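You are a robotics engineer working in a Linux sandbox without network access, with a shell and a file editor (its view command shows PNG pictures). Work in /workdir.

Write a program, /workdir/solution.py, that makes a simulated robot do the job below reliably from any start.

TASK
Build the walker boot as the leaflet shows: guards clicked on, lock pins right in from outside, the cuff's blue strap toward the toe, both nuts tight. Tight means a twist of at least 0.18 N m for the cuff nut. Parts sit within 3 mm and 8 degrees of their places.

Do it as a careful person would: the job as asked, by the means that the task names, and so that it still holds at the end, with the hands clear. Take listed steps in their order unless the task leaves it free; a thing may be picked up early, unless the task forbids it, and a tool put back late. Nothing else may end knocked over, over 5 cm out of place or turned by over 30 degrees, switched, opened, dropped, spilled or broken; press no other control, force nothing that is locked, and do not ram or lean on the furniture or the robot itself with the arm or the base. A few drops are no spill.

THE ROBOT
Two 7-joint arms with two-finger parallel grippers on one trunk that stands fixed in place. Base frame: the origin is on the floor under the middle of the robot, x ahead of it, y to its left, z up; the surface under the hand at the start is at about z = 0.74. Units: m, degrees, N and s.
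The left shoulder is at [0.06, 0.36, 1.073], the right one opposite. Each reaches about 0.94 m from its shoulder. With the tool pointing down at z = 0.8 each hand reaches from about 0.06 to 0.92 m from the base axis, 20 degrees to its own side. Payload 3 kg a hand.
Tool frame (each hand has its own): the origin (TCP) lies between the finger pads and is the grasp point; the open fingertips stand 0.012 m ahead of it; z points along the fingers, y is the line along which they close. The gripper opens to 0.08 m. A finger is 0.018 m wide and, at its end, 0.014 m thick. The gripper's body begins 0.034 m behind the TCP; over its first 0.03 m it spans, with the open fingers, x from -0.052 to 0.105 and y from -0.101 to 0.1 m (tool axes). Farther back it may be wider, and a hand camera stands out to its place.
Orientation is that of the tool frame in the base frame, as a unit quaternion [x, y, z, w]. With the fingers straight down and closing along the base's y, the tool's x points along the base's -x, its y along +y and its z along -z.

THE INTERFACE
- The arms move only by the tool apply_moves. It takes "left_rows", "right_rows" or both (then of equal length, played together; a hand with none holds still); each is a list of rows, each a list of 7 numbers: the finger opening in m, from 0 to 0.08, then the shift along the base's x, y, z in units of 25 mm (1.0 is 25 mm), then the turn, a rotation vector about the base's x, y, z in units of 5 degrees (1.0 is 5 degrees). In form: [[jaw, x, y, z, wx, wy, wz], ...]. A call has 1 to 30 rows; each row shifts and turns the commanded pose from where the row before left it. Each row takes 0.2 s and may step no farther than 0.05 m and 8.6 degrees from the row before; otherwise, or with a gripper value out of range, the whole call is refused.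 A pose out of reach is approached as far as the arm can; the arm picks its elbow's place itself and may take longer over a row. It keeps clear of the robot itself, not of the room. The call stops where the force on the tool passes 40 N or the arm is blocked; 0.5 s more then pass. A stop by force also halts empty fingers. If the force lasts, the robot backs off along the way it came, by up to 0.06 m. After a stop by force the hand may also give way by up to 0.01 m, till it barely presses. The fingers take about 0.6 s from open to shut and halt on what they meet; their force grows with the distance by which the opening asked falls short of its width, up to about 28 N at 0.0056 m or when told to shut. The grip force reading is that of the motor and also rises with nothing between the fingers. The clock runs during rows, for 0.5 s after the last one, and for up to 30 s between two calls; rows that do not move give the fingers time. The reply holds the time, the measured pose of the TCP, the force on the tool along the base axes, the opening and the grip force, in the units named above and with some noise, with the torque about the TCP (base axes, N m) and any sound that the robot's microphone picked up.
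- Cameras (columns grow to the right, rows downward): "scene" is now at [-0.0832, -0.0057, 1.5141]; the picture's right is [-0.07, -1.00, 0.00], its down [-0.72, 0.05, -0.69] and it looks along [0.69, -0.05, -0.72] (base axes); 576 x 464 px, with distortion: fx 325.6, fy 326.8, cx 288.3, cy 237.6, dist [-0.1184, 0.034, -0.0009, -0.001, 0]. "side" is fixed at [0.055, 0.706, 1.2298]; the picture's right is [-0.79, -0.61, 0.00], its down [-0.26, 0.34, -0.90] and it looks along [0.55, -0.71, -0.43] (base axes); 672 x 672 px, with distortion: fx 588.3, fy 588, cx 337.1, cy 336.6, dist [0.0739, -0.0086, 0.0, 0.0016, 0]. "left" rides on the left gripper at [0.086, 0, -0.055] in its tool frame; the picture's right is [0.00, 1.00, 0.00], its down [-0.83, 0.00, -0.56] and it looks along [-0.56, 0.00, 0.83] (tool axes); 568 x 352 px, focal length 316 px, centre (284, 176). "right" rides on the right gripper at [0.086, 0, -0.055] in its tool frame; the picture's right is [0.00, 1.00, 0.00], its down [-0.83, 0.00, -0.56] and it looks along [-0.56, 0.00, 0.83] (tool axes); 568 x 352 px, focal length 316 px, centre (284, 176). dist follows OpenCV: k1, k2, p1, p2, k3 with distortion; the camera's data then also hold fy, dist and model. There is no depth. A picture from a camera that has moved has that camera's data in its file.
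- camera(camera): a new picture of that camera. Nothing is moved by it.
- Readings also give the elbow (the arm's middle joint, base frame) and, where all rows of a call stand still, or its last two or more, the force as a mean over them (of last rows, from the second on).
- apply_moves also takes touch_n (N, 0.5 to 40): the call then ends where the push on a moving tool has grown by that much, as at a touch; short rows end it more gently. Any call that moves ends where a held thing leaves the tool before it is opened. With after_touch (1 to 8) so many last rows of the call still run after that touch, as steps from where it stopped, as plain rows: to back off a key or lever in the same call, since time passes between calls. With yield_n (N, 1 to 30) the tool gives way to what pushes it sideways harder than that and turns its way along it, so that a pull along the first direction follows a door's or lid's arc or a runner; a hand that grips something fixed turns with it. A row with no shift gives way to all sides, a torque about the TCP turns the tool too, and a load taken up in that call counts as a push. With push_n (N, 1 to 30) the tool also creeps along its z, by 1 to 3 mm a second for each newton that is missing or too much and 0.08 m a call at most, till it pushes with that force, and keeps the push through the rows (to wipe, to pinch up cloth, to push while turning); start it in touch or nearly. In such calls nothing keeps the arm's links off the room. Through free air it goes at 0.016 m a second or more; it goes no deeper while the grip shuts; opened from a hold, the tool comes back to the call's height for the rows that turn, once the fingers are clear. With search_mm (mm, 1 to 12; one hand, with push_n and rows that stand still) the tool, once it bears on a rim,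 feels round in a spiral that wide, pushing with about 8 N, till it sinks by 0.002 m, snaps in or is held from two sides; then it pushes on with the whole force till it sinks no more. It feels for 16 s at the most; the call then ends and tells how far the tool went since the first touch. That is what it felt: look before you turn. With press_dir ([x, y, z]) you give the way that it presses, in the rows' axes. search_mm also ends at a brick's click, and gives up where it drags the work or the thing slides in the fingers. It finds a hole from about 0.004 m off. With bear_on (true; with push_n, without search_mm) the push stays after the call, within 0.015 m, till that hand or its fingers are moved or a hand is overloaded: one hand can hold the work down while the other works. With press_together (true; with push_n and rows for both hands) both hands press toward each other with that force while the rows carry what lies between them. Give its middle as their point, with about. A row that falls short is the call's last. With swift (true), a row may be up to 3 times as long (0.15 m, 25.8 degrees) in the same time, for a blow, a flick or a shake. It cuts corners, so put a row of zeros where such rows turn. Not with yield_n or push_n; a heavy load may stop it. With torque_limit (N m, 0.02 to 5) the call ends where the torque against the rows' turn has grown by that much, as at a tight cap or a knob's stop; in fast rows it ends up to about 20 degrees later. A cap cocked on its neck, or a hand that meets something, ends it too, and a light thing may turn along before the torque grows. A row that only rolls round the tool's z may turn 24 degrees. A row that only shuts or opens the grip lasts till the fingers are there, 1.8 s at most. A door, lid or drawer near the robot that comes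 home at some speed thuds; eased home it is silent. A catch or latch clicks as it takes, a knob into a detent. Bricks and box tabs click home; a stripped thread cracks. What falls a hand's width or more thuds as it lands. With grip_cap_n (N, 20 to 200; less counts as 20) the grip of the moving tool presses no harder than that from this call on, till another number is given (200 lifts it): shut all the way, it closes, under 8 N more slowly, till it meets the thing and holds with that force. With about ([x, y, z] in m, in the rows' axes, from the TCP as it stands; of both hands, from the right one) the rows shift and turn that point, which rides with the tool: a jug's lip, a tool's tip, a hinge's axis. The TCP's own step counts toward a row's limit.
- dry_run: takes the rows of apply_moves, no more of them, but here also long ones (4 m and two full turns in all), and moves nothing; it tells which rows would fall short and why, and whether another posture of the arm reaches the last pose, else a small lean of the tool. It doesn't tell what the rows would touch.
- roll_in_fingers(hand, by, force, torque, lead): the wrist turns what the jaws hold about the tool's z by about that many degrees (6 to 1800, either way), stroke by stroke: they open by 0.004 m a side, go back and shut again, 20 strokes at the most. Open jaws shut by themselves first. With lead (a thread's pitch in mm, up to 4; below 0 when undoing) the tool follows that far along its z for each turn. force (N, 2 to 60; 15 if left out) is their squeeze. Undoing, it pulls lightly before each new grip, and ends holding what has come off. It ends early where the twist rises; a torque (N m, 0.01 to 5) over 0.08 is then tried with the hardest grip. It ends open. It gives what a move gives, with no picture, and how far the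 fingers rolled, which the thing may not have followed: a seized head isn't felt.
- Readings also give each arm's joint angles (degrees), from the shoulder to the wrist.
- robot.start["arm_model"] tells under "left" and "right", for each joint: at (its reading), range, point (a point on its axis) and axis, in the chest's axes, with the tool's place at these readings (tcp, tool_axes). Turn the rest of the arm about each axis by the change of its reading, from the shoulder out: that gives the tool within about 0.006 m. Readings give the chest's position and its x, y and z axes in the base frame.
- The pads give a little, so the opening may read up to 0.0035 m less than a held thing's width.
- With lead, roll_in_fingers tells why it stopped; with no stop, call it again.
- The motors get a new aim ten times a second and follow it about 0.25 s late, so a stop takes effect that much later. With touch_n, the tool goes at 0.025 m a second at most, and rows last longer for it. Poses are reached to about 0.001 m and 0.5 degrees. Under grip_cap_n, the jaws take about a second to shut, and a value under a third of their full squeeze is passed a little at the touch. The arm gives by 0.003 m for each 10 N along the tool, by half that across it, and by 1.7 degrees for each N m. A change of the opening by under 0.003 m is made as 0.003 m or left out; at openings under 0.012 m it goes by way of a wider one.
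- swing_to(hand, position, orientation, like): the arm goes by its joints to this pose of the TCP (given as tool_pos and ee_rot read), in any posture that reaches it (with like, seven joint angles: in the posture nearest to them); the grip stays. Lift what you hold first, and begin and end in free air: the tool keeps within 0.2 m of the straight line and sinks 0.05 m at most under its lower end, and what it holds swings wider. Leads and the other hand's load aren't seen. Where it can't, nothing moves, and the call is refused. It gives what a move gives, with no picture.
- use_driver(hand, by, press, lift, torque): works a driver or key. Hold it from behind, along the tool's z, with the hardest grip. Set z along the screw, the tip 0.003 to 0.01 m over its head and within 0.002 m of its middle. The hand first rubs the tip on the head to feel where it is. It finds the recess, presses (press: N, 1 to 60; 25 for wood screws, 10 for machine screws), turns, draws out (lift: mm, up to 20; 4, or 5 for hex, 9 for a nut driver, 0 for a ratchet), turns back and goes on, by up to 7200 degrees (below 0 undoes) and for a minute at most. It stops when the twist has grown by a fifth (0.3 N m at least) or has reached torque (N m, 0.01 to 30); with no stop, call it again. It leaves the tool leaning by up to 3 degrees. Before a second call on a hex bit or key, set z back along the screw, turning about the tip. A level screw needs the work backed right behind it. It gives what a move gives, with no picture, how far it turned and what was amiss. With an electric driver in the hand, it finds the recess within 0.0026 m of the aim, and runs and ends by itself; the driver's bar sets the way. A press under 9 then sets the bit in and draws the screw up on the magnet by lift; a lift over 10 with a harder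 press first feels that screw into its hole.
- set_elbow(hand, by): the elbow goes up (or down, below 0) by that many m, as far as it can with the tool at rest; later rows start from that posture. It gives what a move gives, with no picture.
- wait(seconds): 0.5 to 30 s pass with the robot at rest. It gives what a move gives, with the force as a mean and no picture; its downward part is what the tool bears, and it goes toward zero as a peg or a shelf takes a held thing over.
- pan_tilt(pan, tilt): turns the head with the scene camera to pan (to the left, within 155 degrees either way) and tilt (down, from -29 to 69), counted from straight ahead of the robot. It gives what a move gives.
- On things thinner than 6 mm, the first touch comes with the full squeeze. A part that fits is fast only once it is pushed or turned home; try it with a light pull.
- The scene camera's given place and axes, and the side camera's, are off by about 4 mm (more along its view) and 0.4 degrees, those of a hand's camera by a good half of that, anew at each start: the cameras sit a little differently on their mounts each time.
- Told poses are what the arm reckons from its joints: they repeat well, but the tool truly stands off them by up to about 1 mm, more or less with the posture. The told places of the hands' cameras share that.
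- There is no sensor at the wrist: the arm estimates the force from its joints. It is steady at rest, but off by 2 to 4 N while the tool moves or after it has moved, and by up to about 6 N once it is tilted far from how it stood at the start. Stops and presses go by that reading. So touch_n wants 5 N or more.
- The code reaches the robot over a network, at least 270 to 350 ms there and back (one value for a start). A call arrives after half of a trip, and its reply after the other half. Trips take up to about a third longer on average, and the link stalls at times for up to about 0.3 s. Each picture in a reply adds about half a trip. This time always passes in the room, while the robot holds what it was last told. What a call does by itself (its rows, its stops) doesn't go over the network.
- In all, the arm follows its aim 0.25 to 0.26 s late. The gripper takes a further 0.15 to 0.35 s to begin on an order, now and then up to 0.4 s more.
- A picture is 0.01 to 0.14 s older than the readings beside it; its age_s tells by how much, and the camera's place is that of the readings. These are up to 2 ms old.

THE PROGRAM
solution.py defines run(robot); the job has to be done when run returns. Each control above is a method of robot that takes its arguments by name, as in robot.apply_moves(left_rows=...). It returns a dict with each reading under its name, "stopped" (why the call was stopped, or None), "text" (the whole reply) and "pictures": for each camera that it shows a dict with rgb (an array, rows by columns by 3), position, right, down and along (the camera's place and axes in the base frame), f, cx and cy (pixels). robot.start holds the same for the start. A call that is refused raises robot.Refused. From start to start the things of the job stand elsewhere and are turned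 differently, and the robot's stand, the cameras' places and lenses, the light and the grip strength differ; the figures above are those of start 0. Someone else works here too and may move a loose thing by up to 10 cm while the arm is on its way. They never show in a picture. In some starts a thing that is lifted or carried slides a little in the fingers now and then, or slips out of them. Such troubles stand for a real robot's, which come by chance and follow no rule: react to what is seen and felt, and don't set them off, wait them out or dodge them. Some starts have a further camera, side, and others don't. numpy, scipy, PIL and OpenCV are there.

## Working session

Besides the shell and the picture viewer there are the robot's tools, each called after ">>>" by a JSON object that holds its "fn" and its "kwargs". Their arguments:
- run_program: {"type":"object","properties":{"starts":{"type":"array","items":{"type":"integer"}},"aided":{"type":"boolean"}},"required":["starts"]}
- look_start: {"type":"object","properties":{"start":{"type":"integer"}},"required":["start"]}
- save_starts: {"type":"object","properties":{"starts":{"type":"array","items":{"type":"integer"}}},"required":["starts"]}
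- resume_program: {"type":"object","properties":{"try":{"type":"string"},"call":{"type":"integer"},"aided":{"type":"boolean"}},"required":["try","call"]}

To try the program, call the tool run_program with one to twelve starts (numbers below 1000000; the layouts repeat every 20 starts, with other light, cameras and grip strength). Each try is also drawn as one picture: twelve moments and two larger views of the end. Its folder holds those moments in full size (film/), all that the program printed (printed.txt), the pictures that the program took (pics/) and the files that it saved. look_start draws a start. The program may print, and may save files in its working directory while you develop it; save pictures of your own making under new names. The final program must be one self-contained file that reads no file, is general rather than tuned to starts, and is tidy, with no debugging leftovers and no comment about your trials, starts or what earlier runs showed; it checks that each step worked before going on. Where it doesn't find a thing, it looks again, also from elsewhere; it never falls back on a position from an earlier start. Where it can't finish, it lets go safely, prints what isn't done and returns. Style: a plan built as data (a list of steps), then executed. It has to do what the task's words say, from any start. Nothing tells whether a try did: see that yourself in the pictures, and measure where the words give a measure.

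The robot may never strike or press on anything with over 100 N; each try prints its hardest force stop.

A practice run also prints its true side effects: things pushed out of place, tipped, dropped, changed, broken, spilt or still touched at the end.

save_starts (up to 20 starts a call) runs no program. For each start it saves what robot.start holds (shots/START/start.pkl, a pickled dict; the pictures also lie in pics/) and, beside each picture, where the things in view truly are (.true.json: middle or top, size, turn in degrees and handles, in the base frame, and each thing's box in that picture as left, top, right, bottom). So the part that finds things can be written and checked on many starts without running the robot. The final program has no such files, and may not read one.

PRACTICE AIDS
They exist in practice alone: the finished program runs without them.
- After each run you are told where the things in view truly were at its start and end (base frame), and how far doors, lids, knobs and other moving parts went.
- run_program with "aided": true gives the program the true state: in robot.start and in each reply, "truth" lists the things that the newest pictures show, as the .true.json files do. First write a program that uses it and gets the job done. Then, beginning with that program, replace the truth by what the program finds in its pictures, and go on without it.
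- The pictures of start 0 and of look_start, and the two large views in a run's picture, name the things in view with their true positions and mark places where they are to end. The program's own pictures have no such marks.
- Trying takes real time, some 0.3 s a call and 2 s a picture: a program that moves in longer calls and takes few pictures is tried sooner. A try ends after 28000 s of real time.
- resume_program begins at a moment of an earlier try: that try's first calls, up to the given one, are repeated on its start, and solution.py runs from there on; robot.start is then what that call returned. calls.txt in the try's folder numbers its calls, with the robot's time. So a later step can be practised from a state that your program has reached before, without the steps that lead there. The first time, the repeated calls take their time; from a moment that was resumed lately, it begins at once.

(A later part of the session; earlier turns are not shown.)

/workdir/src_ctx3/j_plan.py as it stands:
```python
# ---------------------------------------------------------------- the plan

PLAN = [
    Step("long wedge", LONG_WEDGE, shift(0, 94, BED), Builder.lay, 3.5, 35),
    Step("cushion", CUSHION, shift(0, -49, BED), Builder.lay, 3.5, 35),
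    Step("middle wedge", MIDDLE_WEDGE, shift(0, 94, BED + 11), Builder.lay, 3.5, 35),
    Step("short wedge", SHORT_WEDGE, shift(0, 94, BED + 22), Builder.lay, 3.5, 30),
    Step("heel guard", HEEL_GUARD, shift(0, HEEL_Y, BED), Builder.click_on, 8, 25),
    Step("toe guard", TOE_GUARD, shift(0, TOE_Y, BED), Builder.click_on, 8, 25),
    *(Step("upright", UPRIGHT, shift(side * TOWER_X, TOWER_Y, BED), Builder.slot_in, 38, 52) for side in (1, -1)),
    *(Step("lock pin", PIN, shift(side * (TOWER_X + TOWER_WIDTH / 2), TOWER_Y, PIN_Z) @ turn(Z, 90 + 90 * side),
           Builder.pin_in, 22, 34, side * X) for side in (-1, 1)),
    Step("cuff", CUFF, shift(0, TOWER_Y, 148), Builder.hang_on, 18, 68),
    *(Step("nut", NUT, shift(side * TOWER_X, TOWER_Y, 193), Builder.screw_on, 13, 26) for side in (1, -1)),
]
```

```bash
cd /workdir && ls && wc -l src/*.py
```

```text
chk.py
core.py
dbg
dev_head.py
dry.py
ev.py
ex1.py
ex2.py
ex3.py
ex4.py
ex5.py
g1.pkl
g1.py
g2.pkl
g2.py
geofit.py
hv.py
lib0.py
lo.sh
m1.py
m2.py
m3.py
m4.py
m5.py
mk.sh
mkcore.sh
models_p.py
mont.py
pics
rect.py
runs
sh.py
shots
solution.py
src
src_ctx3
start0
t1.py
t2.py
t3.py
t4.py
t5.py
t6.py
t7.py
t8.py
t9.py
tr.py
tr2.py
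v
  108 src/a_base.py
  154 src/b_shape.py
   98 src/c_models.py
  277 src/d_vision.py
   88 src/e_arm.py
  141 src/f_hand.py
   96 src/g_parts.py
  331 src/h_bench.py
  378 src/i_build.py
   21 src/j_plan.py
 1692 total
Uprights symmetric, go in fine (right tower first). Pin: rounded tip, chamfered head; cam-in tilt25 twin -30 feasible; pushed to 17N no click, later found on table (unclicked pin falls out?). Single close view corrupts sole yaw -> only update sole from good views.
resume_program re-rolls troubles in the replay -> unreliable on troubled starts (0 has mover+slips). Pin falling out was probably that.
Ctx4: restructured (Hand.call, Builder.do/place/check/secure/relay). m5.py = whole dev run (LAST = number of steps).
```

```bash
cd /workdir && cat src/i_build.py src/j_plan.py
```

```text
# ---------------------------------------------------------------- picking and placing

TRIES = 8  # for each step
EASY, AWKWARD = 4.5, 9.0  # limits on the cost of a way to take and place a part


@dataclass(eq=False)
class Step:
    """One part to put on the boot. `way` leads out of its seat; it begins to engage at `rim` and waits at `hover`."""
    name: str
    kind: Kind
    seat: np.ndarray
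    insert: object
    rim: float
    hover: float
    secure: object = None
    play: float = 0.0  # how far short of its seat the part may stand till it is secured
    way: np.ndarray = field(default_factory=lambda: Z)


@dataclass(eq=False)
class Choice:
    """Who takes which part how, and as which of its twins it is to arrive."""
    cost: float
    hand: Hand
    part: Part
    grip: Grip
    twin: np.ndarray
    pick_joints: np.ndarray
    place_joints: np.ndarray


class Builder(Bench):

    def do(self, step):
        """Carries out a step and checks it; after any trouble it takes up the step from how things then stand."""
        for _ in range(TRIES):
            try:
                self.find_lost()
                part = next((p for p in self.parts if p.step is step), None) or self.place(step)
                if step.secure:
                    step.secure(self, part)
                    self.check(part, 0.0)
                return
            except (Trouble, self.robot.Refused) as trouble:
                print(f"{step.name}: {trouble}"[:120])
                log('!! TROUBLE', trouble)  #DBG
                with suppress(Trouble):
                    self.recover()
        raise Hopeless(f"the {step.name} would not go on")

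    def find_lost(self):
        for part in self.parts:
            if part.lost:
                self.find(part)

    def recover(self):
        """Takes the hands out of the work, and puts back what they hold."""
        for hand in self.hands:
            if hand.load:
                if hand.way_out is not None:
                    hand.move(shift(*hand.way_out) @ hand.aim, 4)
                    hand.way_out = None
                self.put_down(hand, hand.load.pose)
            elif hand.jaw < 80:
                hand.set_jaw(hand.width + 6)
                hand.move(backed(hand.aim, 40), 8)
                hand.set_jaw(80)
        for hand in self.hands:
            self.park(hand)

    def place(self, step):
        """Fetches a part, puts it into its seat and lets go."""
        choice = self.fetch(step)
        hand, part, seat = choice.hand, choice.part, step.seat @ choice.twin
        self.present(hand, step, seat, choice.place_joints)
        hand.way_out = self.sole.pose[:3, :3] @ step.way * step.hover
        step.insert(self, hand, step, seat)
        hand.load, hand.way_out, part.step, part.seat = None, None, step, seat
        self.let_go(hand, hand.grip.ease)
        self.check(part, step.play)
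        return part

    def fetch(self, step):
        parts = [p for p in self.parts if p.kind is step.kind and p.step is None]
        goal, entry = self.sole.pose @ step.seat, self.sole.pose[:3, :3] @ step.way * step.hover
        for _ in range(4):
            for limit in (EASY, AWKWARD):
                choice = self.choose(parts, goal, entry, limit)
                if choice:
                    self.pick(choice)
                    return choice
                if self.relay(parts, goal, entry, limit):
                    break
            else:
                if not self.make_room(parts[0]):
                    break
        raise Hopeless(f"no hand can take the {step.kind.name} as it lies")

    def relay(self, parts, goal, entry, limit):
        """Moves one of the parts to a free place from where a hand can bring it to the goal; tells if it could."""
        kind = parts[0].kind
        places = self.free_places(kind, goal[:3, 3], heading(goal[:3, 0]))
        return self.set_aside(parts, (p for p in places if self.choose([Part(kind, p)], goal, entry, limit - 0.5)), limit)

    def make_room(self, part):
        """Moves a neighbour of the part away from it; tells if it could."""
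        def distance(T):
            return gap(T, part.pose)[0]
        for other in sorted(self.parts, key=lambda p: distance(p.pose)):
            if other.kind.grips and other.step is None and other is not part and distance(other.pose) < 170:
                places = self.free_places(other.kind, other.pose[:3, 3], heading(other.pose[:3, 0]))
                if self.set_aside([other], (place for place in places if distance(place) > 180), AWKWARD):
                    return True
        return False

    def set_aside(self, parts, places, limit):
        for place in islice(places, 8):
            choice = self.choose(parts, place, 30 * Z, limit, [pose()])
            if choice:
                log('  relay to', fmt(place))  #DBG
                self.pick(choice)
                self.put_down(choice.hand, place)
                return True
        return False

    def free_places(self, kind, near, yaw):
        """Poses in which a part could lie on a board or beside the boot with room around it, the nearest first."""
        room = kind.shape.radius + 15
        span = np.linspace(-1, 1, 4) * max(0.0, 134 - room)
        on_boards = [apply(board.pose, (x, y, BOARD)) for board in self.boards for x in span for y in span]
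        beside = [apply(self.sole.pose, (side * (80 + room), y, 0)) for side in SIDES for y in (-40, 20, 80)]
        things = np.vstack([apply(T, shape.cloud) for shape, T in self.solids() + self.solids_of(self.rests)])
        points = [p for points, cloud in ((on_boards, things), (beside, self.cloud())) for p in points
                  if np.linalg.norm(cloud[:, :2] - p[:2], axis=1).min() > room]
        rest = shift(*-apply(kind.rest, kind.shape.middle)[:2]) @ kind.rest
        places = [(np.linalg.norm(p - near) + abs(a), shift(*p) @ turn(Z, yaw + a) @ rest)
                  for p in points for a in (0, -60, 60, -120, 120)]
        return [place for _, place in sorted(places, key=lambda p: p[0])[:40]]

    def choose(self, parts, goal, entry, limit, twins=None):
        """The easiest free way to bring one of the parts to the goal, which it enters from `entry`."""
        kind = parts[0].kind
        ways = [(g, grip, twin) for g, grip in enumerate(kind.grips) for twin in twins or kind.twins]
        choices = []
        for hand in self.hands:
            places = [goal @ twin @ grip.pose for _, grip, twin in ways]
            ends, place_strains = hand.arm.solve_pairs(places, [raised(shift(*entry) @ tool, 30) for tool in places])
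            for part in parts:
                picks = [part.pose @ grip.pose for grip in kind.grips]
                joints, pick_strains = hand.arm.solve_pairs(picks, [backed(tool, 100) for tool in picks])
                crossing = max(0.0, -hand.side * part.pose[1, 3] - 100) / 60
                for (g, grip, twin), end, strain in zip(ways, ends, place_strains):
                    cost = grip.cost + pick_strains[g] + strain + crossing
                    choices.append(Choice(cost, hand, part, grip, twin, joints[g], end))
        best, penalties = None, {}
        clouds = {part: self.cloud(part) for part in parts}
        for c in sorted(choices, key=lambda c: c.cost):
            if c.cost > limit:
                break
            cloud, grip = clouds[c.part], c.grip
            if (c.part, grip) not in penalties:
                pick = c.part.pose @ grip.pose
                own = hand_gaps(pick, 0, apply(c.part.pose, kind.shape.cloud))[1]
                penalties[c.part, grip] = crowding([backed(pick, d) for d in (0, 15, 40, 100)] + [raised(pick, 40)],
                                                   grip.width + grip.spare, cloud) + (np.inf if own < 2 else 0)
            c.cost += penalties[c.part, grip]
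            if np.isfinite(c.cost):
                c.cost += self.crowding_at(goal @ c.twin @ grip.pose, entry, grip, cloud)
            if c.cost < limit:
                best, limit = c, c.cost
        if best: log(f"  choose {kind.name}: {best.hand.name} grip {kind.grips.index(best.grip)} twin {untwist(best.twin)[3:]} cost {best.cost:.2f} q {best.pick_joints.round()} {best.place_joints.round()}")  #DBG
        return best

    @staticmethod
    def crowding_at(tool, entry, grip, cloud):
        """The penalty for bringing a part in from `entry`, and for taking the hand away."""
        last = shift(*unit(entry) * grip.short) @ tool
        way = [last, *line(last, shift(*entry) @ tool, 12, 90)]
        way += [raised(way[-1], h) for h in (30, 60, 100)] + [backed(last, d) for d in (20, 45)]
        return crowding(way, grip.width + 2, cloud)

    def pick(self, choice):
        hand, part, grip = choice.hand, choice.part, choice.grip
        hand.jaw = 80.0
        self.travel(hand, backed(part.pose @ grip.pose, 100) @ shift(y=25), choice.pick_joints)
        views = [hand.look()]
        self.confirm(part, views)
        hand.go(backed(part.pose @ grip.pose, 40))
        hand.set_jaw(grip.width + grip.spare)
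        views.append(hand.look())
        self.confirm(part, views)
        show('pick', views[-1:], [(part.kind.shape, part.pose)])  #DBG
        target = part.pose @ grip.pose
        hand.go(backed(target, 20))
        hand.move(target, 4, touch_n=12)
        if gap(hand.pose, target)[0] < 3:
            hand.set_jaw(0)
        if not grip.width - part.kind.give < hand.width < grip.width + 3:
            part.lost = True
            raise Trouble(f"the {part.kind.name} was not gripped")
        hand.load, hand.hold, hand.grip = part, inv(grip.pose), grip
        hand.go(raised(hand.aim, 30), 8)

    def put_down(self, hand, place):
        part, tool = hand.load, place @ inv(hand.hold)
        self.travel(hand, raised(tool, 30))
        hand.move(tool, 4, touch_n=12)
        hand.load, part.pose = None, place
        self.let_go(hand, hand.grip.spare)

    def let_go(self, hand, spare):
        hand.set_jaw(max(hand.width, hand.grip.width) + spare)
        hand.go(backed(hand.aim, 15), 5)
        hand.go(backed(hand.aim, 30))
        hand.jaw = 80.0
        hand.go(backed(hand.aim, 40))

    def tool_for(self, hand, seat, out=(0, 0, 0)):
        """The tool pose that has the held part in its seat, or that far out of it."""
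        return self.sole.pose @ shift(*out) @ seat @ inv(hand.hold)

    def short_of(self, hand, seat):
        """How the held part stands from its seat, in the sole's frame."""
        log('   short', (inv(self.sole.pose) @ hand.pose @ hand.hold - seat)[:3, 3])  #DBG
        return (inv(self.sole.pose) @ hand.pose @ hand.hold - seat)[:3, 3]

    def present(self, hand, step, seat, joints):
        """Holds the part before its seat, and measures both till they line up."""
        out = step.way * step.hover
        hover = self.tool_for(hand, seat, out)
        self.travel(hand, hover, joints)
        self.watch(hand.other, step.kind.shape, self.pose_of(hand.load), [hover, self.tool_for(hand, seat)],
                   [(hover @ hand.told_mount)[:3, 3]])
        for _ in range(4):
            self.measure(hand)
            tool, hover = self.tool_for(hand, seat), self.tool_for(hand, seat, out)
            if (np.isinf(self.crowding_at(tool, self.sole.pose[:3, :3] @ out, hand.grip, self.cloud(hand.load)))
                    or np.isinf(hand.arm.solve([tool, hover], hand.joints)[1]).any()):
                raise Trouble(f"the {step.kind.name} has to be gripped anew")
            if max(gap(hand.aim, hover)) < 2.5:
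                return
            hand.go(hover, 5)

    def feel_in(self, hand, step, seat, preload):
        """Brings the held part to bear on the rim of its seat, and circles till it sinks in."""
        across = frame((0, 0, 0), Y, step.way)[:3, :2]
        inside = step.way * (step.rim - preload)
        hand.go(self.tool_for(hand, seat, step.way * (step.rim + 4)), 8)
        hand.move(self.tool_for(hand, seat, inside), 1.2, touch_n=20)
        for radius in (0.6, 1.1, 1.6, 2.1, 2.6, None):
            if self.short_of(hand, seat) @ step.way < step.rim - preload + 1.5:
                return
            if radius:
                log('  spiral', radius)  #DBG
                offsets = circle(0, 0, radius, int(6 + 6 * radius)) @ across.T
                hand.follow([self.tool_for(hand, seat, inside + offset) for offset in (*offsets, offsets[0])])
        raise Trouble(f"the {step.kind.name} does not enter its seat")

    def check(self, part, play):
        """Makes sure that a part sits in its seat, or at most `play` short of it."""
        step = part.step
        for look in (lambda: self.both_views(self.left), lambda: self.views_of(part)):
            off = self.inspect(part, look())
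            if off is not None:
                out = off[:3] @ step.way
                aside, tilt = np.linalg.norm(off[:3] - out * step.way), np.linalg.norm(off[3:] - part.kind.axis * off[3:])
                if out < play + 1.6 and aside < 2.2 + play / 4 and tilt < 4 + play / 2:
                    part.out = out
                    return
        if not (step.secure and off is not None and out < step.play + 1.6 and aside < 2.2 + step.play / 4):
            part.step, part.seat, part.lost = None, None, off is None
        raise Trouble(f"the {part.kind.name} does not sit right")

    # ---- the ways of putting a part in

    def lay(self, hand, step, seat):
        if hand.grip.short:
            hand.go(self.tool_for(hand, seat, 15 * Z), 8)
            hand.go(self.tool_for(hand, seat, hand.grip.short * Z), 2)
        else:
            self.feel_in(hand, step, seat, 3.5)

    def set_on_pegs(self, hand, step, seat):
        self.feel_in(hand, step, seat, 3.5)

    def slide_down(self, hand, step, seat):
        self.feel_in(hand, step, seat, 3.5)
        hand.move(self.tool_for(hand, seat, 4 * Z), 3, touch_n=20)
        hand.move(self.tool_for(hand, seat, -4 * Z), 1.2, touch_n=12)
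        if self.short_of(hand, seat)[2] > 4:
            raise Trouble(f"the {step.kind.name} sticks on its way down")

    def start_pin(self, hand, step, seat):
        for _ in range(2):
            hand.go(self.tool_for(hand, seat, step.way * (step.rim + 3)), 4)
            hand.move(self.tool_for(hand, seat, step.way * hand.grip.short), 1.2, touch_n=12)
            self.measure(hand)
            if self.short_of(hand, seat) @ step.way < hand.grip.short + 3:
                return
        raise Trouble("the lock pin does not enter its hole")

    def start_nut(self, hand, step, seat):
        hand.go(self.tool_for(hand, seat, (step.rim + 4) * Z), 4)
        hand.move(self.tool_for(hand, seat, (step.rim - 5) * Z), 1.2, touch_n=10)
        self.short_of(hand, seat)
        for k in range(5):
            hand.call("roll_in_fingers", {hand: None}, hand=hand.name, by=1800, lead=1.0, torque=0.25)
            log('  nut', self.short_of(hand, seat), hand.reply['text'][:300])  #DBG
            show('screw', [hand.other.look()], [])  #DBG

    # ---- the ways of securing a part

    def click_guard(self, part):
        """Presses a guard down with a fingertip over each of its pegs."""
        x, y = PEGS[int(part.seat[1, 3] < 0)]
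        top = BED + part.kind.shape.points[:, 2].max()
        tools = [self.sole.pose @ frame((0, y, top + TIP), side * X, -Z) for side in SIDES]
        ways = [(strain, hand, tool, q) for hand in self.hands for tool, q, strain in zip(tools, *hand.arm.solve(tools))]
        _, hand, tool, joints = min(ways, key=lambda way: way[0] + gap(way[1].pose, way[2])[0] / 200)
        hand.jaw = 2 * x - FINGER
        self.travel(hand, raised(tool, 20), joints)
        for force in (28, 37):
            hand.go(raised(tool, 9), 6)
            hand.move(raised(tool, -force * 0.7), 1.2, touch_n=force)
            if hand.heard_click():
                break
            log('  no click')  #DBG
        hand.go(raised(tool, 20), 6)
        hand.jaw = 80.0
        hand.go(backed(hand.aim, 40))

    def poise(self, hand, reach):
        """Sets the shut fingertips on the pins' axis, that far out from the tower on the hand's side."""
        side, tools = -hand.side, []
        spot = np.array([side * (TOWER_X + TOWER_WIDTH / 2 + reach), TOWER_Y, PIN_Z])
        for roll, tilt, sign in product((0, -15, 15, -30, 30), (25, 32, 39, 46, 53), SIDES):
            tool = frame((0, 0, 0), sign * Y, turn(Y, side * tilt)[:3, :3] @ -Z)
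            edge = shift(np.sign(tool[0, 0]) * side * PAD, 0, -TIP)
            tools.append(self.sole.pose @ shift(*spot) @ turn(X, roll) @ tool @ edge)
        inward = self.sole.pose[:3, 0] * hand.side
        postures, strains = hand.arm.solve(tools)
        cloud = self.cloud(*(p for p in self.parts if p.kind is PIN and p.step))
        home = reach - (PIN_HEAD if reach > PIN_HEAD - 2 else 0)
        costs = [strain + crowding([shift(*inward * home) @ tool], 0, cloud) for tool, strain in zip(tools, strains)]
        best = int(np.argmin(costs))
        log('  poise', hand.name, best, np.round(costs[best], 2), np.isfinite(costs).sum())  #DBG
        if np.isinf(costs[best]):
            raise Hopeless(f"the {hand.name} hand can't get at the side of the boot")
        hand.jaw = 0.0
        self.travel(hand, shift(*inward * -20) @ tools[best], postures[best], right_of_way=False)
        hand.go(tools[best], 4)
        return inward

    def press_pin(self, part):
        """Squeezes a pin home between the fingertips of both hands."""
        pusher = self.left if part.step.way[0] < 0 else self.right
        pinned = sum(p.kind is PIN and p.step is not None for p in self.parts) == 2
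        self.park(pusher.other)
        inward = {pusher: self.poise(pusher, PIN_HEAD + part.out + 3),
                  pusher.other: self.poise(pusher.other, PIN_HEAD * pinned + 1)}
        show('poise', self.both_views(pusher), [])  #DBG

        def close_in(distance, step, **options):
            paths = {hand: line(hand.aim, shift(*inward[hand] * distance) @ hand.aim, step, 5) for hand in self.hands}
            pusher.call("apply_moves", {hand: path[-1] for hand, path in paths.items()},
                        **self.left.rows(paths[self.left]), **self.right.rows(paths[self.right]), **options)

        pusher.move(shift(*inward[pusher] * (part.out + 3)) @ pusher.aim, 1.2, touch_n=12)
        close_in(22, 1.0, touch_n=30)
        log('  span', [apply(inv(self.sole.pose), h.pose[:3, 3]) for h in self.hands])  #DBG
        show('pressed', self.both_views(pusher), [])  #DBG
        close_in(-30, 3.0)
        for hand in self.hands:
            hand.go(backed(hand.aim, 60))
            hand.set_jaw(80)


# ---------------------------------------------------------------- the plan

def pin_seat(side):
    return shift(side * (TOWER_X + TOWER_WIDTH / 2), TOWER_Y, PIN_Z) @ turn(Z, 90 + 90 * side)


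PLAN = [
    Step("long wedge", LONG_WEDGE, shift(0, 94, BED), Builder.lay, 3.5, 35),
    Step("cushion", CUSHION, shift(0, -49, BED), Builder.lay, 3.5, 35),
    Step("middle wedge", MIDDLE_WEDGE, shift(0, 94, BED + 11), Builder.lay, 3.5, 35),
    Step("short wedge", SHORT_WEDGE, shift(0, 94, BED + 22), Builder.lay, 3.5, 30),
    Step("heel guard", HEEL_GUARD, shift(0, HEEL_Y, BED), Builder.set_on_pegs, 8, 25, Builder.click_guard, 3.5),
    Step("toe guard", TOE_GUARD, shift(0, TOE_Y, BED), Builder.set_on_pegs, 8, 25, Builder.click_guard, 3.5),
    Step("right upright", UPRIGHT, shift(TOWER_X, TOWER_Y, BED), Builder.slide_down, 38, 52),
    Step("left upright", UPRIGHT, shift(-TOWER_X, TOWER_Y, BED), Builder.slide_down, 38, 52),
    Step("left lock pin", PIN, pin_seat(-1), Builder.start_pin, 23, 34, Builder.press_pin, 12, -X),
    Step("right lock pin", PIN, pin_seat(1), Builder.start_pin, 23, 34, Builder.press_pin, 12, X),
    Step("cuff", CUFF, shift(0, TOWER_Y, 148), Builder.slide_down, 18, 68),
    Step("right nut", NUT, shift(TOWER_X, TOWER_Y, 193), Builder.start_nut, 13, 26),
    Step("left nut", NUT, shift(-TOWER_X, TOWER_Y, 193), Builder.start_nut, 13, 26),
]
```

```bash
cd /workdir && cat src/h_bench.py
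```

```text
# ---------------------------------------------------------------- the workbench

STANDING = (10, 10, 0.01, 0.001, 0.001, 10)  # how far the pose of a thing on the table may be off
FLAT = (10, 10, 0.1, 0.02, 0.02, 10)
HELD = (2, 0.2, 2, 0.4, 4, 0.4)
SLIDES = [(drop, swing) for drop in (0, 5, 10) for swing in (0, -6, 6, -13, 13)]
LYING = (10, 10, 3, 3, 3, 10)  # likewise a part that may lie partly on a board
SEATED = (3, 3, 3, 3, 3, 3)
CAMERA = (0.4, 0.4, 0.4, 0.06, 0.06, 0.06)  # likewise a hand's camera, once its mount is known
MOUNT = (3, 3, 3, 0.4, 0.4, 0.4)
SOLE_SIGHTS = ((330, 0, -8), (260, -45, 0), (290, -90, 5), (290, -10, 22, -8), (260, 25, 5, 20), (190, -10, -5))
BOARD_SIGHTS = (((20, 0, 0), 420, 0, 18), ((-20, 30, 0), 420, 0, 5, -20), ((40, 30, 0), 420, 0, 10, 20))
SWEEP = [(x, y) for x in (430, 620, 780) for y in (-540, -270, 0, 270, 540)]
WATCH_SIGHTS = [(distance, yaw, lean) for distance in (240, 290, 340, 400) for yaw in (0, -25, -50, -75, -100)
                for lean in (0, -15, -30)]
ARM_GAP = 100.0  # how far the arms are kept apart
AREA = (280, 880, -720, 720)  # where things are looked for


class Bench:
    """What is known of the things on the table, and how the hands move among them."""

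    def __init__(self, robot):
        self.robot = robot
        self.left, self.right = self.hands = Hand(robot, "left", 1), Hand(robot, "right", -1)
        self.left.other, self.right.other = self.right, self.left
        self.sole, self.parts, self.boards, self.rests = None, [], [], []

    def pose_of(self, part):
        for hand in self.hands:
            if hand.load is part:
                return hand.pose @ hand.hold
        return part.pose if part.seat is None else self.sole.pose @ part.seat

    def solids_of(self, parts):
        return [(p.kind.shape, self.pose_of(p)) for p in parts]

    def solids(self, *without):
        return self.solids_of(p for p in self.parts if p not in without and not p.lost)

    def cloud(self, *without):
        solids = self.solids(*without) + self.solids_of(self.boards + self.rests)
        return np.vstack([np.zeros((0, 3))] + [apply(T, shape.cloud) for shape, T in solids])

    def boot(self):
        return [self.sole] + [p for p in self.parts if p.seat is not None]

    # ---- moving

    def travel(self, hand, target, joints=None, right_of_way=True):
        """Takes a hand up, across at the lowest free height, and down to the target."""
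        arm, other = hand.arm, hand.other
        if joints is None:
            (joints,), (strain,) = min(arm.solve([target]), arm.solve([target], hand.joints), key=lambda way: way[1][0])
            if np.isinf(strain):
                raise Trouble(f"a pose is out of the {hand.name} hand's reach")
        count = 2 + int(max(gap(hand.aim, target)[0] / 25, np.abs(joints - hand.joints).max() / 5))
        shares = np.linspace(0, 1, count)[:, None]
        postures = hand.joints + (joints - hand.joints) * shares
        if right_of_way and not other.load:
            obstacle = other.arm.body(other.joints)
            if min(apart(arm.body(q), obstacle) for q in postures[::-2]) < ARM_GAP:
                self.park(other)
        cloud = np.vstack([self.cloud(hand.load), apply(other.pose, other.shape()[0].skin)])
        tree = cKDTree(cloud)
        carried = apply(hand.hold, hand.load.kind.shape.cloud[::5]) if hand.load else np.zeros((1, 3))
        across = arm.forward(postures)[0]
        across[0], across[-1] = hand.aim, target
        across[:, :3, 3] = arm.arc(hand.aim[:3, 3], target[:3, 3], count)

        def free(T):
            points = apply(T, carried)
            return min(*hand_gaps(T, hand.width, cloud), tree.query(points)[0].min(), points[:, 2].min() - TABLE) > 20

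        for height in np.arange(TABLE + 40, TABLE + 420, 15):
            across[:, 2, 3] = np.maximum(across[:, 2, 3], height)
            if all(free(T) for T in across):
                break
        else:
            raise Trouble(f"the {hand.name} hand finds no free way")
        log(f"  travel {hand.name} h {height - TABLE:.0f} to {target[:3, 3].round()}")  #DBG
        hand.pass_through(across)
        hand.swing(across[-1], arm.solve(across[-1:], joints)[0][0])
        if gap(hand.aim, target)[0] > 0.1:
            hand.pass_through([target])
        if gap(hand.aim, target)[0] > 0.1:
            hand.go(target)

    def park(self, hand):
        self.travel(hand, shift(400, hand.side * 520, TABLE + 370) @ DOWN, right_of_way=False)

    def view_from(self, hand, point, distance, yaw, lean, roll=0.0):
        """A picture of the point, or None if the hand can't get there."""
        target = hand.sight(point, distance, yaw, lean, roll)
        (joints,), (strain,) = hand.arm.solve([target])
        if strain > 3 or min(hand_gaps(target, 80, self.cloud(hand.load))) < 30:
            return None
        self.travel(hand, target, joints)
        return hand.look()

    def watch(self, hand, shape, T, avoid, eyes=()):
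        """Brings a hand's camera to where it best sees a shape, from another side than `eyes`; tells if it could.

        It keeps clear of the other hand in the tool poses `avoid`.
        """
        other, point = hand.other, apply(T, shape.middle)
        body = other.shape()[0]
        cloud = np.vstack([self.cloud()] + [apply(tool, body.skin[::3]) for tool in avoid])
        bodies = [other.arm.body(q) for q in other.arm.solve(avoid, other.joints)[0]]
        blockers = [solid for solid in self.solids() if gap(solid[1], T)[0] > 1] + [(body, avoid[0])]
        sights = [hand.sight(point, *s) for s in WATCH_SIGHTS]
        best = 0.0, None, None
        for sight, joints, strain in zip(sights, *hand.arm.solve(sights)):
            if (strain < 2 and hand.side * (sight[1, 3] - avoid[0][1, 3]) > 0 and min(hand_gaps(sight, hand.width, cloud)) > 35
                    and min(apart(hand.arm.body(joints), b) for b in bodies) > ARM_GAP + 10):
                eye = (sight @ hand.told_mount)[:3, 3]
                seen = apply(T, shape.points[shape.seen_from(apply(inv(T), eye))])
                for blocker, U in blockers:
                    seen = seen[~blocker.hides(apply(inv(U), seen), apply(inv(U), eye))]
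                baseline = min([np.linalg.norm(np.cross(unit(eye - point), unit(e - point))) for e in eyes], default=1)
                worth = (len(seen) + 5) * baseline / np.linalg.norm(eye - point) / (1 + strain)
                best = max(best, (worth, sight, joints), key=lambda b: b[0])
        if best[1] is not None:
            self.travel(hand, *best[1:], right_of_way=False)
        return best[1] is not None

    def views_of(self, part):
        """Two pictures of a part from different sides, taken by the empty hand nearest to it."""
        T, views = self.pose_of(part), []
        hand = min((h for h in self.hands if not h.load), key=lambda h: -h.side * T[1, 3])
        if hand.other.pose[1, 3] * hand.side > -400 and not hand.other.load:
            self.park(hand.other)
        for _ in range(2):
            if self.watch(hand, part.kind.shape, T, [hand.other.pose], [view.pose[:3, 3] for view in views]):
                views.append(hand.look())
        return views or [hand.look()]

    def both_views(self, hand):
        return [hand.look(), hand.other.look()]

    def scene(self):
        return View(self.robot.camera(camera="scene")["pictures"]["scene"])

    # ---- finding things

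    def spot(self, kind, view, views, area=AREA, level=TABLE + BOARD, sigma=LYING):
        """The best mark and pose of a new thing of this kind: searched for in one view, then fitted to all."""
        shape, known = kind.shape, self.solids()
        corners = view.footprint(level)
        area = np.clip(np.column_stack([corners.min(0), corners.max(0)]), *np.reshape(area, (2, 2)).T[..., None])
        best = 0.0, None
        if (area[:, 1] - area[:, 0]).min() > 20:
            for score, T in search(shape, raised(kind.rest, level), view, area.ravel(), kind.yaws, 3, known):
                match = Match.free(shape, T, sigma)
                fit([match], views, known, (4, 3, 2, 2))
                mark = match.share() * np.sqrt(colour_share(shape, match.pose, views, known))
                log(f"     {kind.name} search {score:.2f} share {match.share():.2f} mark {mark:.2f} {fmt(match.pose)}")  #DBG
                best = max(best, (mark, match.pose), key=lambda b: b[0])
        return best

    def sweep(self, around):
        """Pictures of the table around a place, and then of all of it, each with the hand that took it."""
        places = [around[:2]] * 2 + sorted(SWEEP, key=lambda place: np.linalg.norm(place - around[:2]))
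        for k, place in enumerate(places):
            sights = ((330, 0, 10), (330, -30, 0), (380, 0, -12))
            for hand in sorted((h for h in self.hands if not h.load), key=lambda h: -h.side * place[1]):
                view = next(filter(None, (self.view_from(hand, np.r_[place, TABLE], *s) for s in sights[k == 1:])), None)
                if view:
                    yield hand, view
                    break

    def examine(self, hand, kind, T):
        """The mark and the pose of a thing as seen from close by."""
        sights = ((210, 0, 5), (230, -50, 0), (230, 35, 0), (260, 0, -15), (260, -70, -10), (300, 0, 15))
        point = apply(T, kind.shape.middle)
        views = list(islice(filter(None, (self.view_from(hand, point, *s) for s in sights)), 2))
        if not views:
            return 0.0, T
        match = self.refit(Part(kind, T), views, LYING, (12, 8, 5, 3, 2, 2))
        mark = match.share() * np.sqrt(colour_share(kind.shape, match.pose, views, self.solids()))
        log(f"  examine {kind.name} {mark:.2f} {fmt(match.pose)}")  #DBG
        show('examine', views, [(kind.shape, match.pose)])  #DBG
        return mark, match.pose

    def find(self, part):
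        """Looks for a part that is not where it was."""
        for count, (hand, view) in enumerate(self.sweep(part.pose[:3, 3])):
            record(self, 'find', view)  #DBG
            show('find', [view], [])  #DBG
            if count > 3: break  #DBG
            mark, T = self.spot(part.kind, view, [view])
            if mark > 0.35:
                mark, T = self.examine(hand, part.kind, T)
                if mark > 0.55:
                    part.pose, part.lost = T, False
                    return
        raise Hopeless(f"the {part.kind.name} is nowhere to be seen")

    def refit(self, part, views, sigma=LYING, reaches=(7, 5, 3, 2, 2)):
        match = Match.free(part.kind.shape, part.pose, sigma)
        fit([match], views, self.solids(part), reaches, {view: Slack(CAMERA) for view in views})
        return match

    def survey(self):
        """Finds the large things, measures how the cameras sit on the hands, and then finds the parts."""
        for hand in self.hands:
            self.park(hand)
        scene = self.scene()
        self.sole = Part(SOLE, self.spot(SOLE, scene, [scene], level=TABLE, sigma=STANDING)[1])
        self.parts.append(self.sole)
        for hand in self.hands:
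            area = (*AREA[:2], *sorted((self.sole.pose[1, 3] + hand.side * 130, hand.side * 700)))
            self.boards.append(Part(BOARD_KIND, self.spot(BOARD_KIND, scene, [scene], area, TABLE, STANDING)[1]))
        leaflet = Part(LEAFLET, self.spot(LEAFLET, scene, [scene], (550, 1150, -400, 400), TABLE, STANDING)[1])
        self.parts.append(leaflet)
        near, wide = {}, {}
        for hand, board in zip(self.hands, self.boards):
            near[hand] = [v for s in SOLE_SIGHTS if (v := self.view_from(hand, apply(self.sole.pose, BED * Z), *s))]
            wide[hand] = [v for offset, *s in BOARD_SIGHTS
                          if (v := self.view_from(hand, board.pose[:3, 3] + np.multiply(offset, (1, hand.side, 1)), *s))]
            hand.white = np.median([view.white for view in near[hand] + wide[hand]], 0)
            for view in near[hand] + wide[hand]:
                view.white = hand.white
            self.park(hand)
        self.calibrate({hand: near[hand] + wide[hand] for hand in self.hands})
        for hand, board in zip(self.hands, self.boards):
            board.pose = self.refit(board, wide[hand], FLAT, (12, 8, 4, 2)).pose
        record(self, 'survey', [wide[h] for h in self.hands], scene)  #DBG
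        for kind, count, side in STOCK:
            board, views = self.boards[side < 0], wide[self.hands[side < 0]]
            x, y = board.pose[:2, 3]
            for _ in range(count):
                part = Part(kind, board.pose, lost=True)
                for view in views:
                    mark, T = self.spot(kind, view, views, (x - 220, x + 250, y - 240, y + 240))
                    if mark > 0.5:
                        part.pose, part.lost = T, False
                        break
                self.parts.append(part)
        for part in self.parts:
            if part.lost:
                log('!! missed', part.kind.name)  #DBG
                self.find(part)
        self.rests = [Part(REST, p.pose @ (turn(Z, 180) if p.pose[2, 0] < 0 else pose())) for p in self.parts if p.kind is UPRIGHT]
        for p in self.parts: log(p.kind.name, fmt(p.pose), apply(p.pose, p.kind.shape.middle).round(1))  #DBG
        show('survey', [scene] + wide[self.left][:1] + wide[self.right][:1], self.solids() + [(p.kind.shape, p.pose) for p in self.rests + self.boards])  #DBG

    def calibrate(self, views):
        """Fits the sole and both cameras' mounts to pictures from several sides."""
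        mounts = {hand: Slack(MOUNT) for hand in self.hands}
        cameras = {view: mounts[hand] for hand in self.hands for view in views[hand]}
        match = Match.free(SOLE.shape, self.sole.pose, FLAT)
        fit([match], list(cameras), [], (14, 10, 6, 4, 3, 2, 2), cameras)
        self.sole.pose = match.pose
        for hand in self.hands:
            hand.mount_error = mounts[hand].motion()
            log('mount', hand.name, mounts[hand].value, [round(match.share(v), 2) for v in views[hand]])  #DBG
            for view in views[hand]:
                view.pose = view.told @ hand.mount_error

    def confirm(self, part, views):
        """Corrects a loose part's pose from close pictures."""
        match = self.refit(part, views)
        log(f"  confirm {part.kind.name} {[round(match.share(v), 2) for v in views]} {fmt(match.pose)} moved {np.round(gap(part.pose, match.pose), 1)}")  #DBG
        if match.share(views[-1]) < 0.4:
            show('lost', views[-1:], [(part.kind.shape, match.pose)])  #DBG
            part.lost = True
            raise Trouble(f"the {part.kind.name} is not where it was")
        part.pose = match.pose

    def fit_boot(self, views, without):
        """The boot as fitted to the pictures, whose cameras are corrected against the first one's."""
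        slack = Slack(FLAT, shift(*apply(self.sole.pose, (0, 40, BED))))
        boot = [Match(p.kind.shape, self.pose_of(p), slack) for p in self.boot() if p is not without]
        cameras = {view: Slack(CAMERA) for view in views[1:]}
        fit(boot, views, [(without.kind.shape, self.pose_of(without))], (12, 8, 5, 3, 2), cameras)
        log(f"  boot {[round(boot[0].share(v), 2) for v in views]} {[boot[0].tally[v][0] for v in views]} {slack.value[[0, 1, 5]]}")  #DBG
        if boot[0].share() < 0.4:
            show('noboot', views, [(m.shape, m.pose) for m in boot], cameras)  #DBG
            self.sole.lost = True
            raise Trouble("the boot is not where it was")
        for view, camera in cameras.items():
            view.pose = view.pose @ camera.motion()
        return boot

    def measure(self, hand):
        """Fits the boot, and the part in the hand, to both hands' pictures; the part may have slid in the fingers."""
        views = self.both_views(hand)
        record(self, 'measure', hand.name, views)  #DBG
        shape, T = hand.load.kind.shape, self.pose_of(hand.load)
        if hand.load.kind is CUSHION:
            shape = cushion_shape(hand.width + 1.3)  # the grip squashes it
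        boot = self.fit_boot(views, hand.load)
        blockers = [(m.shape, m.pose) for m in boot]
        pads = hand.pose @ shift(z=TIP / 2)
        fall = pads[:3, :3].T @ -Z * [1, 0, 1]
        trials = []
        for drop, swing in SLIDES:
            trials.append(Match(shape, T, Slack(HELD, pads, np.r_[fall * drop, 0, swing, 0])))
            fit(trials[-1:], views, blockers, (7, 4, 2))
            log('     trial', drop, swing, trials[-1].slack.value, [round(trials[-1].share(v), 2) for v in views])  #DBG
            if min(trials[-1].share(view) for view in views) > 0.62:
                break
        held = max(trials, key=Match.share)
        cameras = {views[1]: Slack(CAMERA)}
        fit(boot + [held], views, [], (2, 2), cameras)
        log(f"  measure held {[round(held.share(v), 2) for v in views]} {[held.tally[v][0] for v in views]} {held.slack.value} n {len(trials)}")  #DBG
        show('measure', views, [(m.shape, m.pose) for m in [held] + boot], cameras)  #DBG
        self.sole.pose = boot[0].pose
        if held.share() < 0.35:
            raise Trouble(f"the {hand.load.kind.name} has slid too far in the fingers")
        hand.hold = inv(hand.pose) @ held.pose

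    def inspect(self, part, views):
        """How a part on the boot stands from its seat, as a shift and a turn; None if it is not seen there."""
        record(self, 'inspect', self.parts.index(part), views)  #DBG
        boot = self.fit_boot(views, part)
        self.sole.pose = boot[0].pose
        shape, trials = part.kind.shape, []
        for out in (0, 4, 8):
            trials.append(Match.free(shape, self.sole.pose @ shift(*part.step.way * out) @ part.seat, SEATED))
            fit(trials[-1:], views, self.solids(part), (6, 4, 3, 2, 2))
        match = max(trials, key=Match.share)
        T = inv(self.sole.pose) @ match.pose
        off = np.r_[(apply(T, shape.middle) - apply(part.seat, shape.middle)), untwist(T @ inv(part.seat))[3:]]
        colour = colour_share(shape, match.pose, views, self.solids(part))
        log(f"  inspect {part.kind.name} off {off} share {[round(m.share(), 2) for m in trials]} {[match.tally[v] for v in views]} colour {colour:.2f}")  #DBG
        show('inspect', views, [(m.shape, m.pose) for m in [match] + boot])  #DBG
        part.pose = match.pose
        return off if match.share() * np.sqrt(colour) > 0.3 else None
```

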